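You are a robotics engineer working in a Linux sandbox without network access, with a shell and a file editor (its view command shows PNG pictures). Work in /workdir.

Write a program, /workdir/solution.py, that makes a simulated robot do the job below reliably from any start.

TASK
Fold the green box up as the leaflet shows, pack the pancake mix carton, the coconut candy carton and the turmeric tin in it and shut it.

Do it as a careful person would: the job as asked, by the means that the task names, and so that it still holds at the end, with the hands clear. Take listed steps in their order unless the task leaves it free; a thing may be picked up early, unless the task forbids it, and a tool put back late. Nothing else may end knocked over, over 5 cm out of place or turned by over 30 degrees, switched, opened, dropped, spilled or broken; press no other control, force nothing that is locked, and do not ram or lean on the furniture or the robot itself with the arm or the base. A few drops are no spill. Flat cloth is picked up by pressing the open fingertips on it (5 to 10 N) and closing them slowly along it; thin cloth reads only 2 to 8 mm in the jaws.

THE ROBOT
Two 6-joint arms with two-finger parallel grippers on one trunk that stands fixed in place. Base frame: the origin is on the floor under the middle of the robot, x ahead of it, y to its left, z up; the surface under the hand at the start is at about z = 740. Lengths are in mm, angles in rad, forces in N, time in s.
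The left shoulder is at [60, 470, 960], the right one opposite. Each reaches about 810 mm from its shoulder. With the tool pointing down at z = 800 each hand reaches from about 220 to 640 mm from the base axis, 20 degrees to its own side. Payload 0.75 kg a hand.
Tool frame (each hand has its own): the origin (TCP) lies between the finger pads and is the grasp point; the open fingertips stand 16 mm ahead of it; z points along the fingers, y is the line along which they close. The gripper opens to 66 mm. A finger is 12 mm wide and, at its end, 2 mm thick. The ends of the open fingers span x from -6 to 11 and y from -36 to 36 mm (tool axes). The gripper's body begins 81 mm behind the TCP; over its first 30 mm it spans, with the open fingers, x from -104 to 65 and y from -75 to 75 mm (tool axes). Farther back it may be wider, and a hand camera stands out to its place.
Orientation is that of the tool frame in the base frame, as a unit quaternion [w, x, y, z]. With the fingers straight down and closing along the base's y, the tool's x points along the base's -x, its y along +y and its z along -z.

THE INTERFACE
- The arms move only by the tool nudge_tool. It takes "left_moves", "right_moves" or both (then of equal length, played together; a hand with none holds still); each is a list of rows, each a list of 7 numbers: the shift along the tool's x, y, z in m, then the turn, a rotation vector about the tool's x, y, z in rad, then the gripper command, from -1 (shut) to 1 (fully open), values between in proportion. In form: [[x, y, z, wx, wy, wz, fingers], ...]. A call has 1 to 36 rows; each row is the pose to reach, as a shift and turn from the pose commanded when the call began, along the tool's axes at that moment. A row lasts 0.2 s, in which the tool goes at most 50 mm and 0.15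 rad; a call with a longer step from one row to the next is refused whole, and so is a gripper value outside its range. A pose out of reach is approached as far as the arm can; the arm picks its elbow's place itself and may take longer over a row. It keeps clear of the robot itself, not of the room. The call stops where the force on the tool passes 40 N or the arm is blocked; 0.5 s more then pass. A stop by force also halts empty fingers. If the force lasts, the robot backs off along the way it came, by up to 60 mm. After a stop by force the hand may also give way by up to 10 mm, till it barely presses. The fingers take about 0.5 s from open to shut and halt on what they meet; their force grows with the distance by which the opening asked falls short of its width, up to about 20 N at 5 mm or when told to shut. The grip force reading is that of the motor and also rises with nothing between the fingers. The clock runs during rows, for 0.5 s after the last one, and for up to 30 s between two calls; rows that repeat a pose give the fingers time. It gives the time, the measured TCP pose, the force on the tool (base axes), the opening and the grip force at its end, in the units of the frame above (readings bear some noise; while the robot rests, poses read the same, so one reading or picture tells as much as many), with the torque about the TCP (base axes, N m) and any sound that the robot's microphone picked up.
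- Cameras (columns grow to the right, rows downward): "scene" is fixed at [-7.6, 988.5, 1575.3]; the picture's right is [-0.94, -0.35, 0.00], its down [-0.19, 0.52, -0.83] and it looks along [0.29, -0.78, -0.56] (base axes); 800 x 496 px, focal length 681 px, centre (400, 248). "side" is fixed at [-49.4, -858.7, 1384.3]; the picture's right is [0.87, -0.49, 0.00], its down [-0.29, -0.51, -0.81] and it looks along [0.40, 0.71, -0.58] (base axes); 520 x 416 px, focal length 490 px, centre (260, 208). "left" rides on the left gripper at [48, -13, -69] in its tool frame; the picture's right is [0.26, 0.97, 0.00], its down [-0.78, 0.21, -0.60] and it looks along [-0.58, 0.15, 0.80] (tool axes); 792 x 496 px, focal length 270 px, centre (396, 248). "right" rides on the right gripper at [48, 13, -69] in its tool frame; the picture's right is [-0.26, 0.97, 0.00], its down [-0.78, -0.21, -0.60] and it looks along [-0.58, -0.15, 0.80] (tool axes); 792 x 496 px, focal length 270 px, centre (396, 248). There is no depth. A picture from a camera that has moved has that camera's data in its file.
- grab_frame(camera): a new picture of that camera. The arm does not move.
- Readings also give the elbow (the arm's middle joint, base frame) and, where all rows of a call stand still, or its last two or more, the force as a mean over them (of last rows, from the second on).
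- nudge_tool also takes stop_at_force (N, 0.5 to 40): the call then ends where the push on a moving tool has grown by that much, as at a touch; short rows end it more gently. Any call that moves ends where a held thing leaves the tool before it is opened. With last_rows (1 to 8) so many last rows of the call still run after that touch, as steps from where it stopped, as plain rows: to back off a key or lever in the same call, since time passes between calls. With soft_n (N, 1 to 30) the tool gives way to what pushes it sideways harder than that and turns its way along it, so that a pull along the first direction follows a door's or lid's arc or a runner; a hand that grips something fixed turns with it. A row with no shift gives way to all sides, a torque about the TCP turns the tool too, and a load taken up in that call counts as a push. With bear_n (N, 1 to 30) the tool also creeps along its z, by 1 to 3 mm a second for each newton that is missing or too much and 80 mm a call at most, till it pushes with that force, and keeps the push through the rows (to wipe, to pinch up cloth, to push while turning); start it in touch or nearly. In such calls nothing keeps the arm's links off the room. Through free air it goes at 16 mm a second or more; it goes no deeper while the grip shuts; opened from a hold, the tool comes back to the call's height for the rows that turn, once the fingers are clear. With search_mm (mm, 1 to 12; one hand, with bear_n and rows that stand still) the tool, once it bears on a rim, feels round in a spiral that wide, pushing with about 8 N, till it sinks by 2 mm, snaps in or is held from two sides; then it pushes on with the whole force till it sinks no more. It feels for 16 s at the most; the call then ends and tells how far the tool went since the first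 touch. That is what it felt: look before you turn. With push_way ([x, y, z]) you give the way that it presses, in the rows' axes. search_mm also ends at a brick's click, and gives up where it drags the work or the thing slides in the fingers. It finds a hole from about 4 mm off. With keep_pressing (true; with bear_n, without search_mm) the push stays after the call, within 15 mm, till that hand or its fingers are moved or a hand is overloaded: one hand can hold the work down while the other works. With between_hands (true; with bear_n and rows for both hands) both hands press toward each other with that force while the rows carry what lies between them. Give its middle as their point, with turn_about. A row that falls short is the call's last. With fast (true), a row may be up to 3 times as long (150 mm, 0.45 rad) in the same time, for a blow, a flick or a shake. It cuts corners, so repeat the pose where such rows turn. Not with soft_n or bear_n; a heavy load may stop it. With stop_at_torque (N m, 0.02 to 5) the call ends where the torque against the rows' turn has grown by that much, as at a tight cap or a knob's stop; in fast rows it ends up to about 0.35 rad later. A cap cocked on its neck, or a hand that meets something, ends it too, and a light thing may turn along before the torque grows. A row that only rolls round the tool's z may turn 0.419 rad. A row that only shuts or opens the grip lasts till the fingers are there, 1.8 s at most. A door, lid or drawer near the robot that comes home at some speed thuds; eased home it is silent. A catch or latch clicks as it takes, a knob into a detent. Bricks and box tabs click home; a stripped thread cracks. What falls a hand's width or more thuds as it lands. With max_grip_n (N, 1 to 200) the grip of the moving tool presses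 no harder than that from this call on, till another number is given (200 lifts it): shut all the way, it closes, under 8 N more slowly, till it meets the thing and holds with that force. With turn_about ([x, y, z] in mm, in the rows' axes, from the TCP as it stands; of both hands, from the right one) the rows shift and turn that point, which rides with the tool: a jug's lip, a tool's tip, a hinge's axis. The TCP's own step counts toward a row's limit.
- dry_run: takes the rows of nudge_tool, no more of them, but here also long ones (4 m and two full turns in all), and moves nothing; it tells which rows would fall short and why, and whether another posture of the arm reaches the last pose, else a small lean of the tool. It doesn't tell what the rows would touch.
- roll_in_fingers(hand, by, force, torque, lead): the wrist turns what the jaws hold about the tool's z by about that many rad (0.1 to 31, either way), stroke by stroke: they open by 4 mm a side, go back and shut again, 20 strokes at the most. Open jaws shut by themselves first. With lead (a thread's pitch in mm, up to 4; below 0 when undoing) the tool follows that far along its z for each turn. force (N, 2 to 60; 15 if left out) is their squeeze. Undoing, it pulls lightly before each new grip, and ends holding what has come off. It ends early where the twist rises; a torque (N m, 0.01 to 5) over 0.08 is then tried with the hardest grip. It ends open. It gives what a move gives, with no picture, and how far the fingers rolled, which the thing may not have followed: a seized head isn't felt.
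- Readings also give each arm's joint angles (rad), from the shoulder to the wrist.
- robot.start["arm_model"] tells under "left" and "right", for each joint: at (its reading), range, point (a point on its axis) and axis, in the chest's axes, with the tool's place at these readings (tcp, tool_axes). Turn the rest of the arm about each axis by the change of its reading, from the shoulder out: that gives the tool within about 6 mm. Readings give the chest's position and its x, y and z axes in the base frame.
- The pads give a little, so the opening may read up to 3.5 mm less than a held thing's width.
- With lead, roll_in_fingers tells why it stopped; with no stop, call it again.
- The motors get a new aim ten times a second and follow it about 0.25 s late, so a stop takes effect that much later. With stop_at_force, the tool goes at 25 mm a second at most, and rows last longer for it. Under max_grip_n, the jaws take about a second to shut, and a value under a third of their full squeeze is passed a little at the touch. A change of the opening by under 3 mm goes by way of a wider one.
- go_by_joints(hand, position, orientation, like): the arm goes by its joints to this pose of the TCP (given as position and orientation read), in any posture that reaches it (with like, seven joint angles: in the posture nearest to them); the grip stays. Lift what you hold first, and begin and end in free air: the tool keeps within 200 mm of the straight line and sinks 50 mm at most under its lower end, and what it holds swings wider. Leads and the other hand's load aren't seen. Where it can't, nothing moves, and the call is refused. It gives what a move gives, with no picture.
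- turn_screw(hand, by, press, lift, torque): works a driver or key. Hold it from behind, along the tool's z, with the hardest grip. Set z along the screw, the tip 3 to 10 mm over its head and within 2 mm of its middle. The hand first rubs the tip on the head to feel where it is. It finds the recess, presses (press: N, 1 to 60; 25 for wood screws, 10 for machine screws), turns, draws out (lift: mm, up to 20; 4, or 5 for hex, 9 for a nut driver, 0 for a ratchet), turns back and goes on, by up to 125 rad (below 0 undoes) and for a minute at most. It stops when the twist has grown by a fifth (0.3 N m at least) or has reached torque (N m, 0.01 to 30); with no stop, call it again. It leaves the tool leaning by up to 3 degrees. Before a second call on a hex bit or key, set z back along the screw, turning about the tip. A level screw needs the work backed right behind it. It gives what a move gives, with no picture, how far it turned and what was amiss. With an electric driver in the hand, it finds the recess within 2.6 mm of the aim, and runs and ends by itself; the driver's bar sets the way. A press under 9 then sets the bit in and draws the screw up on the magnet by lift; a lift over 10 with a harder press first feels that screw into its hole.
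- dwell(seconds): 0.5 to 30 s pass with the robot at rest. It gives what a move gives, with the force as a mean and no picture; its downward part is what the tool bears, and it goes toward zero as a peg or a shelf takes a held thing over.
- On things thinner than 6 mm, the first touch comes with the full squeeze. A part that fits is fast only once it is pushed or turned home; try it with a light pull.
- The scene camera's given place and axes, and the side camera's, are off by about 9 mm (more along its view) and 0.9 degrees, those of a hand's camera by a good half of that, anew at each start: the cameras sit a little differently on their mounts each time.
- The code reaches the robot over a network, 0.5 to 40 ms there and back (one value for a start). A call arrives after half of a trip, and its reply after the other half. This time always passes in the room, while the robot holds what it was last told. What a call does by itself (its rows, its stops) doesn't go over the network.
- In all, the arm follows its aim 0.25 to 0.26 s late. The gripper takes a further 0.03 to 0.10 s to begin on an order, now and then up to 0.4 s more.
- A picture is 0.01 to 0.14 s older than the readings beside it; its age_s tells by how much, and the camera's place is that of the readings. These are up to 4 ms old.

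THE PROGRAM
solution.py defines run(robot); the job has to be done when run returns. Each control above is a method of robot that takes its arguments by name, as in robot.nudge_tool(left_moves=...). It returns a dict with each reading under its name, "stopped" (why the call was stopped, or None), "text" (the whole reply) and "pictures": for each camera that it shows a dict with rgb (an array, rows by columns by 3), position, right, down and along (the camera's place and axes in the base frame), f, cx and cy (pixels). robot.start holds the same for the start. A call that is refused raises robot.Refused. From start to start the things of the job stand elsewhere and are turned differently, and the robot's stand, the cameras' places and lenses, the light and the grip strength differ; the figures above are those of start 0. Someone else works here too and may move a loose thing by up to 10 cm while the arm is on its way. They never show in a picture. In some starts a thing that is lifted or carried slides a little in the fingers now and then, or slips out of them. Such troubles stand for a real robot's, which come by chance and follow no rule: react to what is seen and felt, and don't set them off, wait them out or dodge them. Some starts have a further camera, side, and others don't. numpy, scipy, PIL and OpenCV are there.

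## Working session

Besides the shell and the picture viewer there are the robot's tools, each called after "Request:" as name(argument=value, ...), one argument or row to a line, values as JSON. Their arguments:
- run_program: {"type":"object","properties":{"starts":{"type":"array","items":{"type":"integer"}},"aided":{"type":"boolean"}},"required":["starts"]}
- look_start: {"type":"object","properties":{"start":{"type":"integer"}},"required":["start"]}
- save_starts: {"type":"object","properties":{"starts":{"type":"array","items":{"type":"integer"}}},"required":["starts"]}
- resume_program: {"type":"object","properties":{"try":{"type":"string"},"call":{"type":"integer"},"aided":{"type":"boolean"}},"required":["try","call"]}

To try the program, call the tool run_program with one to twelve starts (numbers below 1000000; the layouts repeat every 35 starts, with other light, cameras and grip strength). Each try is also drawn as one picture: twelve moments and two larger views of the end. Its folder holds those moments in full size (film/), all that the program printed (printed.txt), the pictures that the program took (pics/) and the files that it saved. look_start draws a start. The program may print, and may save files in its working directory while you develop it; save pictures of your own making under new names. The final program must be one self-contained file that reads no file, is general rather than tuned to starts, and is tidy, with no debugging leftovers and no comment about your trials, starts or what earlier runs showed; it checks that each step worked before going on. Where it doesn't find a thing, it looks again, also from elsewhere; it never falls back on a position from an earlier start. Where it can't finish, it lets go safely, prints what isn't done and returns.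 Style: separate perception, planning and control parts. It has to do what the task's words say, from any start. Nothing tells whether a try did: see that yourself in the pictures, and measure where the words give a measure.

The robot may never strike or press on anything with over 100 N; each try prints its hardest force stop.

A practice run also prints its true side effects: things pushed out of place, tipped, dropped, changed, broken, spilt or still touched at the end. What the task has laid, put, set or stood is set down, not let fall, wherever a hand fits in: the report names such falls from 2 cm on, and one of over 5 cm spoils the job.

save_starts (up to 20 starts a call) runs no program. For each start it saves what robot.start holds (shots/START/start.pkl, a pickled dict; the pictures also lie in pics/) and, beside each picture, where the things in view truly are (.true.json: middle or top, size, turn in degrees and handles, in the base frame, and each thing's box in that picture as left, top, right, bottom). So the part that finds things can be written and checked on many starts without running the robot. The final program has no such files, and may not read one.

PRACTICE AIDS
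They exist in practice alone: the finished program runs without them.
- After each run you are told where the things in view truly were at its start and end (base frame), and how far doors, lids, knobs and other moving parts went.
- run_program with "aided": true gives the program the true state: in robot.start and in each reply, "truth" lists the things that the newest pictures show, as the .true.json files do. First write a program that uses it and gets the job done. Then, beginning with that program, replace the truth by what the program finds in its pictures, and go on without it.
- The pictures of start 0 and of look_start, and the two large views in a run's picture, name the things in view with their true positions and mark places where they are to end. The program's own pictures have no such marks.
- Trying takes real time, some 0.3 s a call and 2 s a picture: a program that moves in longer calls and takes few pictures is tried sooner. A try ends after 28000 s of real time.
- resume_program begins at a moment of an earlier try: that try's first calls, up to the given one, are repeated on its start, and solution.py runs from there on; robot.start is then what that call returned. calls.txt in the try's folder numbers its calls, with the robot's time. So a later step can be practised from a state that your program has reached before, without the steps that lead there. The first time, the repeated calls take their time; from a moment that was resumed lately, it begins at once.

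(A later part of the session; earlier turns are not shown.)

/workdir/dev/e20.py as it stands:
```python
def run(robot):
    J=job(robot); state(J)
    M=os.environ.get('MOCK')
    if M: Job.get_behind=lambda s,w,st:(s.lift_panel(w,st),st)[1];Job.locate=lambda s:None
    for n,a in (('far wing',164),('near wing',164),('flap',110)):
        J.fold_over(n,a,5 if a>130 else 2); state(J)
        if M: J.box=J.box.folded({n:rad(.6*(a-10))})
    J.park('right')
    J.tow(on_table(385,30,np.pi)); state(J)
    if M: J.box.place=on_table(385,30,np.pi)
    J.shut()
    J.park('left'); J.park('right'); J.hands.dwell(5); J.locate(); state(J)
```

```bash
cd /workdir; wc -l src/*.py dev/common_dev.py dev/e25.py dev/e20.py
```

```text
   294 src/a_model.py
   305 src/b_perception.py
   521 src/c_planning.py
   223 src/d_control.py
   435 src/e_job.py
   132 dev/common_dev.py
    68 dev/e25.py
    12 dev/e20.py
  1990 total
```

```bash
cd /workdir; cat src/a_model.py src/d_control.py
```

```text
"""Fold a mailer box with two arms, pack three goods in it and shut it."""
import re
from functools import cached_property
from itertools import product

import cv2
import numpy as np
from scipy.ndimage import map_coordinates
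from scipy.optimize import minimize
from scipy.spatial.distance import cdist
from scipy.spatial.transform import Rotation

# =====================================================================================
# MODELS: rigid motions, the arms and the card. Lengths in mm, angles in rad.
# =====================================================================================

HANDS = ("left", "right")
TABLE_Z = 740.0
X, Y, Z = np.eye(3)
TIP, TIP_HALF = np.array([4.0, 0.0, 16.0]), 5.1  # the middle of the fingers' ends in the tool's frame, and half their width
rad = np.radians


class Failed(Exception):
    """A step did not work and could not be put right."""


class Stopped(Failed):
    """The robot ended a move early."""


def unit(v):
    v = np.asarray(v, float)
    return v / np.linalg.norm(v)


def turn(vector):
    """Rotation matrix of a rotation vector."""
    return cv2.Rodrigues(np.asarray(vector, float))[0]


def turn_vector(matrix):
    return Rotation.from_matrix(matrix).as_rotvec()


def pose(position=(0, 0, 0), rotation=None):
    T = np.eye(4)
    T[:3, 3] = position
    if rotation is not None:
        T[:3, :3] = rotation
    return T


def inverse(T):
    return pose(-T[:3, :3].T @ T[:3, 3], T[:3, :3].T)


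def apply(T, points):
    return np.asarray(points, float) @ T[:3, :3].T + T[:3, 3]


def about(point, vector):
    """The motion that turns by a rotation vector about a point."""
    R = turn(vector)
    return pose(np.asarray(point, float) - R @ point, R)


def on_table(x, y, yaw):
    return pose((x, y, TABLE_Z), turn(Z * yaw))


def yaw_of(T):
    return np.arctan2(T[1, 0], T[0, 0])


def wrap(angle):
    return (angle + np.pi) % (2 * np.pi) - np.pi


def blend(A, B, share):
    """The pose that lies this share of the way from A to B."""
    R = A[:3, :3] @ turn(share * turn_vector(A[:3, :3].T @ B[:3, :3]))
    return pose(A[:3, 3] + share * (B[:3, 3] - A[:3, 3]), R)


def apart(A, B):
    """Distance and angle between two poses."""
    cosine = (np.trace(A[:3, :3].T @ B[:3, :3]) - 1) / 2
    return np.linalg.norm(A[:3, 3] - B[:3, 3]), np.arccos(np.clip(cosine, -1, 1))


def other(hand):
    return "right" if hand == "left" else "left"


class Arm:
    """Kinematics of one arm. Its six joints leave out the reading that never changes."""

    JOINTS = [0, 1, 3, 4, 5, 6]
    ELBOW, FOREARM, HAND = np.array([59.55, 0.0, 300.0]), 300.0, 199.8

    def __init__(self, hand, start):
        model = start["arm_model"][hand]
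        self.side = 1.0 if hand == "left" else -1.0
        self.shoulder = np.array(model["point"][1]) + np.round(start["chest position"])
        self.limits = np.array(model["range"])[self.JOINTS]

    def links(self, q):
        """Elbow, wrist, the joints' axes and the tool's pose."""
        R, axes, turned = np.eye(3), [], []
        for angle, axis in zip(q, (-self.side * Z, Y, Y, -self.side * Z, Y, -self.side * Z)):
            axes.append(R @ axis)
            R = R @ turn(axis * angle)
            turned.append(R)
        elbow = self.shoulder + turned[1] @ self.ELBOW
        wrist = elbow + self.FOREARM * turned[2][:, 2]
        return elbow, wrist, np.array(axes), pose(wrist + self.HAND * R[:, 2], R)

    def tool(self, q):
        return self.links(q)[3]

    def joints(self, T, near=None):
        """Joint angles for a tool pose with the elbow up, or None where there are none."""
        d = T[:3, 3] - self.HAND * T[:3, 2] - self.shoulder
        upper, span = np.linalg.norm(self.ELBOW), np.linalg.norm(d)
        if not 120.0 < span < upper + self.FOREARM - 0.5:
            return None
        offset = np.arctan2(self.ELBOW[0], self.ELBOW[2])
        bend = np.arccos((span**2 - upper**2 - self.FOREARM**2) / (2 * upper * self.FOREARM))
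        rise = np.arctan2(self.FOREARM * np.sin(bend), upper + self.FOREARM * np.cos(bend))
        heading = np.arctan2(d[1], d[0])
        shoulder = np.arctan2(np.hypot(d[0], d[1]), d[2]) - rise - offset
        W = (turn(Z * heading) @ turn(Y * (shoulder + bend + offset))).T @ T[:3, :3]
        roll, pitch, spin = (np.arctan2(W[1, 2], W[0, 2]), np.arccos(np.clip(W[2, 2], -1, 1)),
                             np.arctan2(W[2, 1], -W[2, 0]))
        s = -self.side
        options = [np.array([s * heading, shoulder, bend + offset, s * wrap(roll + flip), sign * pitch,
                             s * wrap(spin + flip)]) for flip, sign in ((0, 1), (np.pi, -1))]
        q = options[0] if near is None else min(options, key=lambda o: abs(o[3] - near[3]))
        return q if np.all((q > self.limits[:, 0] + 0.01) & (q < self.limits[:, 1] - 0.01)) else None

    def levers(self, q, point):
        """How fast a point that rides on the tool moves with each joint, one row a joint."""
        elbow, wrist, axes, _ = self.links(q)
        return np.cross(axes, point - np.array([self.shoulder, self.shoulder, elbow, wrist, wrist, wrist]))

    def weight_torques(self, q):
        """Roughly what the arm's own weight asks of each joint, in N m."""
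        elbow, wrist, axes, T = self.links(q)
        masses = ((1, 0.3 * self.shoulder + 0.7 * elbow, 0.79), (3, 0.38 * elbow + 0.62 * wrist, 0.73),
                  (5, apply(T, (-10.0, 0.0, -117.0)), 0.72))
        pivots = (self.shoulder, self.shoulder, elbow, wrist, wrist, wrist)
        torques = np.zeros(6)
        for link, centre, mass in masses:
            for j in range(1, link + 1):
                arm = centre - pivots[j]
                torques[j] += 0.00981 * mass * (axes[j][1] * arm[0] - axes[j][0] * arm[1])
        return torques


class Calibration:
    """How a hand and its camera truly lie, given the arm's joint readings.

    The values are six joint offsets, six sags per N m of weight, and the camera's shift and turn
    on its mount.
    """

    SPREAD = np.r_[[0.03] * 6, 1e-5, 0.002, 0.004, 0.015, 0.015, 1e-5, [4.0] * 3, [0.008] * 3]

    def __init__(self, arm):
        self.arm = arm
        self.values = np.zeros(18)
        right, along = unit((0.2567 * arm.side, 0.9665, 0.0)), unit((-0.5774, 0.1533 * arm.side, 0.8019))
        down = unit(np.cross(along, right))
        self.mount = pose((47.8, -12.6 * arm.side, -69.4), np.array([np.cross(down, along), down, along]).T)

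    def error(self, q):
        return self.values[:6] + self.values[6:12] * self.arm.weight_torques(q)

    def tool(self, q):
        return self.arm.tool(q + self.error(q))

    def camera_in_tool(self):
        return pose(self.mount[:3, 3] + self.values[12:15], turn(self.values[15:]) @ self.mount[:3, :3])

    def joints(self, T, near=None):
        """The readings at which the tool truly has this pose."""
        q = self.arm.joints(T, near)
        return None if q is None else q - self.error(q)


# The blank lies flat in the box's frame: origin under the middle of its floor, y toward the lid.
CARD = 2.9
HALF_WIDTH, HALF_DEPTH, WALL = 91.5, 96.6, 53.0
EAR_HINGE, WING_HINGE = 93.3, 87.0
TOP_HINGE, INNER_HINGE, LID_HINGE, FLAP_HINGE = -149.5, -156.3, 149.6, 332.5


class Panel:
    """One stiff piece of the blank, with the crease that joins it to its parent."""

    def __init__(self, parent, pivot, outward, outline):
        self.parent = parent
        self.pivot = np.array([*pivot, CARD / 2])
        self.outward = np.array([*outward, 0.0])
        self.axis = np.cross(self.outward, Z)
        corners = np.array(outline, float)
        following = np.roll(corners, -1, axis=0)
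        if np.sum(corners[:, 0] * following[:, 1] - corners[:, 1] * following[:, 0]) < 0:
            corners = corners[::-1]
        self.corners = np.c_[corners, np.zeros(len(corners))]
        points, normals = [], []
        for a, b in zip(self.corners, np.roll(self.corners, -1, axis=0)):
            for step in np.arange(3.0, np.linalg.norm(b - a) - 2.9, 5.0):
                points.append(a + step * unit(b - a))
                normals.append(np.cross(unit(b - a), Z))
        self.edge_points, self.edge_normals = np.array(points), np.array(normals)


def make_panels():
    def both(half):
        return half + [(-x, y) for x, y in reversed(half)]

    panels = {
        "floor": Panel(None, (0, 0), (0, 1), both([(HALF_WIDTH, -HALF_DEPTH), (HALF_WIDTH, HALF_DEPTH)])),
        "front": Panel("floor", (0, -HALF_DEPTH), (0, -1), both([(91.5, -HALF_DEPTH), (91.5, TOP_HINGE)])),
        "top": Panel("front", (0, TOP_HINGE), (0, -1), both([(89.3, TOP_HINGE), (89.3, INNER_HINGE)])),
        "inner": Panel("top", (0, INNER_HINGE), (0, -1), both(
            [(89.2, INNER_HINGE), (86.4, -207.3), (68, -207.3), (66, -210.3), (35, -210.3), (33, -207.3)])),
        "back": Panel("floor", (0, HALF_DEPTH), (0, 1), both([(89.5, HALF_DEPTH), (89.5, LID_HINGE)])),
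        "lid": Panel("back", (0, LID_HINGE), (0, 1), both([(WING_HINGE, LID_HINGE), (WING_HINGE, FLAP_HINGE)])),
        "flap": Panel("lid", (0, FLAP_HINGE), (0, 1), both([(82.2, FLAP_HINGE), (70, 377)])),
    }
    for s, name in ((1, "near"), (-1, "far")):
        def mirrored(outline, sy=1):
            return [(s * x, sy * y) for x, y in outline]

        ear = [(94.0, EAR_HINGE), (143, EAR_HINGE), (143, 133.3), (133.6, 152.4), (94.0, 152.4)]
        panels[name + " side"] = Panel("floor", (s * HALF_WIDTH, 0), (s, 0), mirrored(
            [(HALF_WIDTH, -EAR_HINGE), (144.9, -EAR_HINGE), (144.9, EAR_HINGE), (HALF_WIDTH, EAR_HINGE)]))
        panels[name + " front ear"] = Panel(name + " side", (s * 118.7, -EAR_HINGE), (0, -1), mirrored(ear, -1))
        panels[name + " back ear"] = Panel(name + " side", (s * 118.7, EAR_HINGE), (0, 1), mirrored(ear))
        panels[name + " wing"] = Panel("lid", (s * WING_HINGE, 255.0), (s, 0), mirrored(
            [(WING_HINGE, 153.3), (101, 162), (113.5, 175.7), (121.8, 188.5), (129, 202.5), (129, 308.7),
             (WING_HINGE, 325.8)]))
    return panels


PANELS = make_panels()


class Box:
    """Where the box lies and how far each crease is folded, from 0 when flat."""

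    def __init__(self, place, angles=None):
        self.place = place
        self.angles = dict.fromkeys(PANELS, 0.0) | (angles or {})

    def folded(self, angles):
        return Box(self.place, self.angles | angles)

    def frames(self):
        """For each panel, the motion from the flat blank's frame to the room."""
        frames = {}
        for name, panel in PANELS.items():
            before = frames[panel.parent] if panel.parent else self.place
            frames[name] = before @ about(panel.pivot, panel.axis * self.angles[name])
        return frames

    @staticmethod
    def hangs_on(name, crease):
        while name and name != crease:
            name = PANELS[name].parent
        return name is not None



class Good:
    """A thing to pack: its size, its colour, and its place in the box, where its length lies along y."""

    def __init__(self, size, kind, berth, round_=False):
        self.size, self.kind, self.round = np.array(size, float), kind, round_
        self.berth = pose((*berth, CARD), turn(Z * np.pi / 2))
        if round_:
            around = np.linspace(0, 2 * np.pi, 24, endpoint=False)
            outline = np.c_[np.cos(around), np.sin(around)]
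        else:
            outline = np.array([(1, 1), (-1, 1), (-1, -1), (1, -1)])
        self.foot = np.c_[outline * self.size[:2] / 2, np.zeros(len(outline))]


GOODS = {"pancake mix carton": Good((130, 55, 24), "white", (35, 0)),
         "coconut candy carton": Good((100, 45, 20), "pink", (-39, -28)),
         "turmeric tin": Good((54, 54, 22), "orange", (-36, 58), True)}

# =====================================================================================
# CONTROL: the two hands
# =====================================================================================

class Hand:
    """One arm's state: what it was told, what it reads, and how far its joints trail."""

    STIFFNESS = np.array([230.0, 230.0, 230.0, 115.0, 115.0, 60.0]) * 1000

    def __init__(self, name, start):
        self.name = name
        self.arm = Arm(name, start)
        self.calibration = Calibration(self.arm)
        self.read(start)
        self.told = self.aim = self.q = np.array(start["arm_model"][name]["at"])[Arm.JOINTS]
        self.way = np.zeros(6)
        self.strain = np.zeros(6)
        self.grip = 66.0
        self.trail = {1: np.array([-.003, -.009, -.007, -.005, -.002, -.005]),
                      -1: np.array([.003, .0048, .003, .005, .007, .005])}

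    def read(self, reply):
        q = np.array(reply[self.name + "_joint angles"])[Arm.JOINTS]
        tcp = self.arm.tool(q)[:3, 3]
        J = self.arm.levers(q, tcp)
        self.q = q + J @ np.linalg.solve(J.T @ J + 1e5 * np.eye(3), reply[self.name + "_position"] - tcp)
        self.force = np.array(reply[self.name + "_wrist_force"])
        self.moment = np.array(reply[self.name + "_moment"])
        self.width = reply[self.name + "_grip_width"]

    @property
    def pose(self):
        """Where the tool truly is."""
        return self.calibration.tool(self.q)

    @property
    def goal(self):
        """Where the tool was last sent."""
        return self.calibration.tool(self.aim)

    def restart_from(self, way):
        """Let the next path begin at a way point, so that the joints take up their friction as from there."""
        self.aim = self.calibration.joints(way.T, self.aim)

    def strain_for(self, q, way):
        """How far beyond their places the joints have to be told, to exert a way point's force."""
        return self.arm.levers(q, apply(self.arm.tool(q), way.at)) @ way.push / self.STIFFNESS

    def give(self, at, force):
        """How far a point of the tool yields to a force."""
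        levers = self.arm.levers(self.q, apply(self.arm.tool(self.q), at))
        return levers.T @ (levers @ force / self.STIFFNESS)

    def trail_scale(self, q, way):
        """A shoulder that lifts trails in proportion to the weight that it bears."""
        scale = np.ones(6)
        if way[1] < 0:
            scale[1] = max(self.arm.weight_torques(q)[1], 2.0)
        return scale

    def expected_trail(self, q, way):
        return np.where(way > 0, self.trail[1], np.where(way < 0, self.trail[-1], 0)) * self.trail_scale(q, way)

    def learn_trail(self, joints):
        """Take in how far the given joints trail after a move through free air."""
        seen = (self.q - self.told) / self.trail_scale(self.q, self.way)
        for j in np.flatnonzero(joints):
            self.trail[self.way[j]][j] += 0.35 * (seen[j] - self.trail[self.way[j]][j])


class Hands:
    """Moves the hands along paths of true poses, making up for the joints' friction."""

    def __init__(self, robot):
        self.robot = robot
        self.hand = {name: Hand(name, robot.start) for name in HANDS}
        self.heard = ""
        self.carrying = False

    def __getitem__(self, name):
        return self.hand[name]

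    def look(self, camera):
        picture = self.robot.grab_frame(camera=camera)["pictures"][camera]
        if camera in HANDS:
            return View(picture, self[camera].calibration, self[camera].q)
        return View(picture)

    def move(self, paths, step=25.0, free=True, **options):
        """Play paths (hand: list of poses or way points) together, way point by way point."""
        paths = {h: [w if isinstance(w, Way) else Way(w) for w in path] for h, path in paths.items()}
        count = max(len(path) for path in paths.values())
        now = {h: (self[h].goal, self[h].aim, self[h].grip, self[h].strain) for h in paths}
        rows = {h: [] for h in paths}
        for k in range(count):
            targets = {h: path[min(k, len(path) - 1)] for h, path in paths.items()}
            gaps = np.array([apart(now[h][0], targets[h].T) for h in paths])
            pieces = int(max(gaps[:, 0].max() / step, gaps[:, 1].max() / min(0.1, step / 120))) + 1
            for h, way in targets.items():
                start, q, grip_was, strain_was = now[h]
                grip = grip_was if way.grip is None else way.grip
                for share in np.arange(1, pieces + 1) / pieces:
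                    q = self[h].calibration.joints(blend(start, way.T, share), q)
                    if q is None:
                        raise Failed(f"the {h} hand cannot reach {np.round(way.T[:3, 3])}")
                    strain = strain_was + (self[h].strain_for(q, way) - strain_was) * share
                    rows[h].append((q, grip_was + (grip - grip_was) * share, strain))
                now[h] = (way.T, q, grip, strain)
        return self.play(rows, free, **options)

    def balls(self, name):
        return arm_balls(self[name].arm, self[name].q, self[name].grip)

    def go(self, name, way, obstacles):
        """Go to a way point through free air, around some balls and the other arm."""
        hand = self[name]
        way = way if isinstance(way, Way) else Way(way)
        grip = hand.grip if way.grip is None else way.grip
        q = hand.calibration.joints(way.T)
        if q is None:
            raise Failed(f"the {name} hand cannot reach {np.round(way.T[:3, 3])}")
        path, least = plan_route(hand.arm, hand.aim, q, max(grip, hand.grip),
                                 np.vstack([obstacles, self.balls(other(name))]))
        if least < 4:
            raise Failed(f"the {name} hand has no free way to {np.round(way.T[:3, 3])}")
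        return self.play({name: [(q, grip, np.zeros(6)) for q in path]})

    def set_grip(self, name, widths, force):
        """Move the fingers alone, one opening a row, with no more than some force."""
        return self.send({name: [(self[name].told, width) for width in widths]}, max_grip_n=force)

    def play(self, rows, free=True, slew=1.0, **options):
        """Send rows of joint angles, openings and strains, each joint told ahead by what it will trail."""
        orders, travel = {}, {}
        for h, path in rows.items():
            hand = self[h]
            orders[h], travel[h], loose, mark = [], np.zeros(6), hand.told - hand.strain, hand.aim.copy()
            lead = loose - hand.aim
            for q, grip, strain in path:
                change = q - mark
                moves = np.abs(change) > np.where(change * hand.way > 0, 0.0, 0.0015)
                way = np.where(moves, np.sign(change), hand.way)
                travel[h] = np.where(way == hand.way, travel[h], 0) + np.abs(change) * moves
                loose = np.where(moves, q - hand.expected_trail(q, way), loose)
                mark, hand.way = np.where(moves, q, mark), way
                lead = lead + np.clip(loose - q - lead, -slew, slew)
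                orders[h].append((q + lead + strain, grip))
            hand.aim, hand.strain = path[-1][0], path[-1][2]
        reply = self.send(orders, **options)
        if free and not reply["stopped"]:
            for h in rows:
                if not self[h].strain.any():
                    self[h].learn_trail((travel[h] > 0.03) & (self[h].way != 0))
        return reply

    def send(self, orders, **options):
        """Turn orders into the robot's rows, in as many calls as it takes."""
        names = list(orders)
        last = {h: self[h].told for h in names}
        steps = []
        for k in range(len(orders[names[0]])):
            gaps = np.array([apart(self[h].arm.tool(last[h]), self[h].arm.tool(orders[h][k][0])) for h in names])
            pieces = int(max(gaps[:, 0].max() / 46, gaps[:, 1].max() / 0.135)) + 1
            for i in range(1, pieces + 1):
                steps.append({h: (last[h] + (orders[h][k][0] - last[h]) * i / pieces, orders[h][k][1]) for h in names})
            last = {h: orders[h][k][0] for h in names}
        while steps:
            batch, moves = steps[:36], {}
            for h in batch[0]:
                back = inverse(self[h].arm.tool(self[h].told))
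                shifts = [(back @ self[h].arm.tool(s[h][0]), s[h][1]) for s in batch]
                moves[h + "_moves"] = [[*map(float, D[:3, 3] / 1000), *map(float, turn_vector(D[:3, :3])),
                                        float(np.clip(grip / 33 - 1, -1, 1))] for D, grip in shifts]
                self[h].told, self[h].grip = batch[-1][h]
            reply = self.robot.nudge_tool(**moves, **options)
            self.take(reply)
            why = reply["stopped"] or ("a pose was out of reach" if "out of reach" in reply["text"] else "")
            if why:
                print("stopped:", why, [self[h].force for h in HANDS])  # DEBUG
                holding = {h: (self[h].told, self[h].grip) for h in HANDS}
                for hand in self.hand.values():
                    hand.told = hand.q
                if "held thing left" in why and not self.carrying:
                    done = int(re.search(r"row (\d+)", why)[1]) if "row" in why else len(batch)
                    rest = [holding | step for step in steps[min(done, len(steps) - 1):]]
                    return self.send({h: [step[h] for step in rest] for h in HANDS}, **options)
                for hand in self.hand.values():
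                    hand.aim, hand.way, hand.strain = hand.q, np.zeros(6), np.zeros(6)
                raise Stopped(why)
            steps = steps[36:]
        return reply

    def dwell(self, seconds):
        self.take(self.robot.dwell(seconds=seconds))

    def take(self, reply):
        self.reply = reply
        for hand in self.hand.values():
            hand.read(reply)
        for line in reply["text"].split("\n"):
            if "sound" in line or "click" in line or "heard" in line:
                self.heard += line + "\n"
                print("HEARD", line)  # DEBUG

    def settle(self, *names, within=0.8):
        """Take out what is left between goal and reading, in free air."""
        for _ in range(3):
            orders = {}
            for h in names:
                hand = self[h]
                distance, angle = apart(hand.pose, hand.goal)
                if distance > within or angle > 0.015:
                    miss = hand.aim - hand.q
                    moves = np.abs(miss) > np.array([.001, .001, .0015, .004, .003, .008])
                    way = np.where(moves, np.sign(miss), hand.way)
                    told = np.where(way == hand.way, hand.told + miss * moves,
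                                    hand.aim - 0.9 * hand.expected_trail(hand.aim, way))
                    hand.way = way
                    orders[h] = [(told, hand.grip)]
            if not orders:
                return
            self.send(orders)
```

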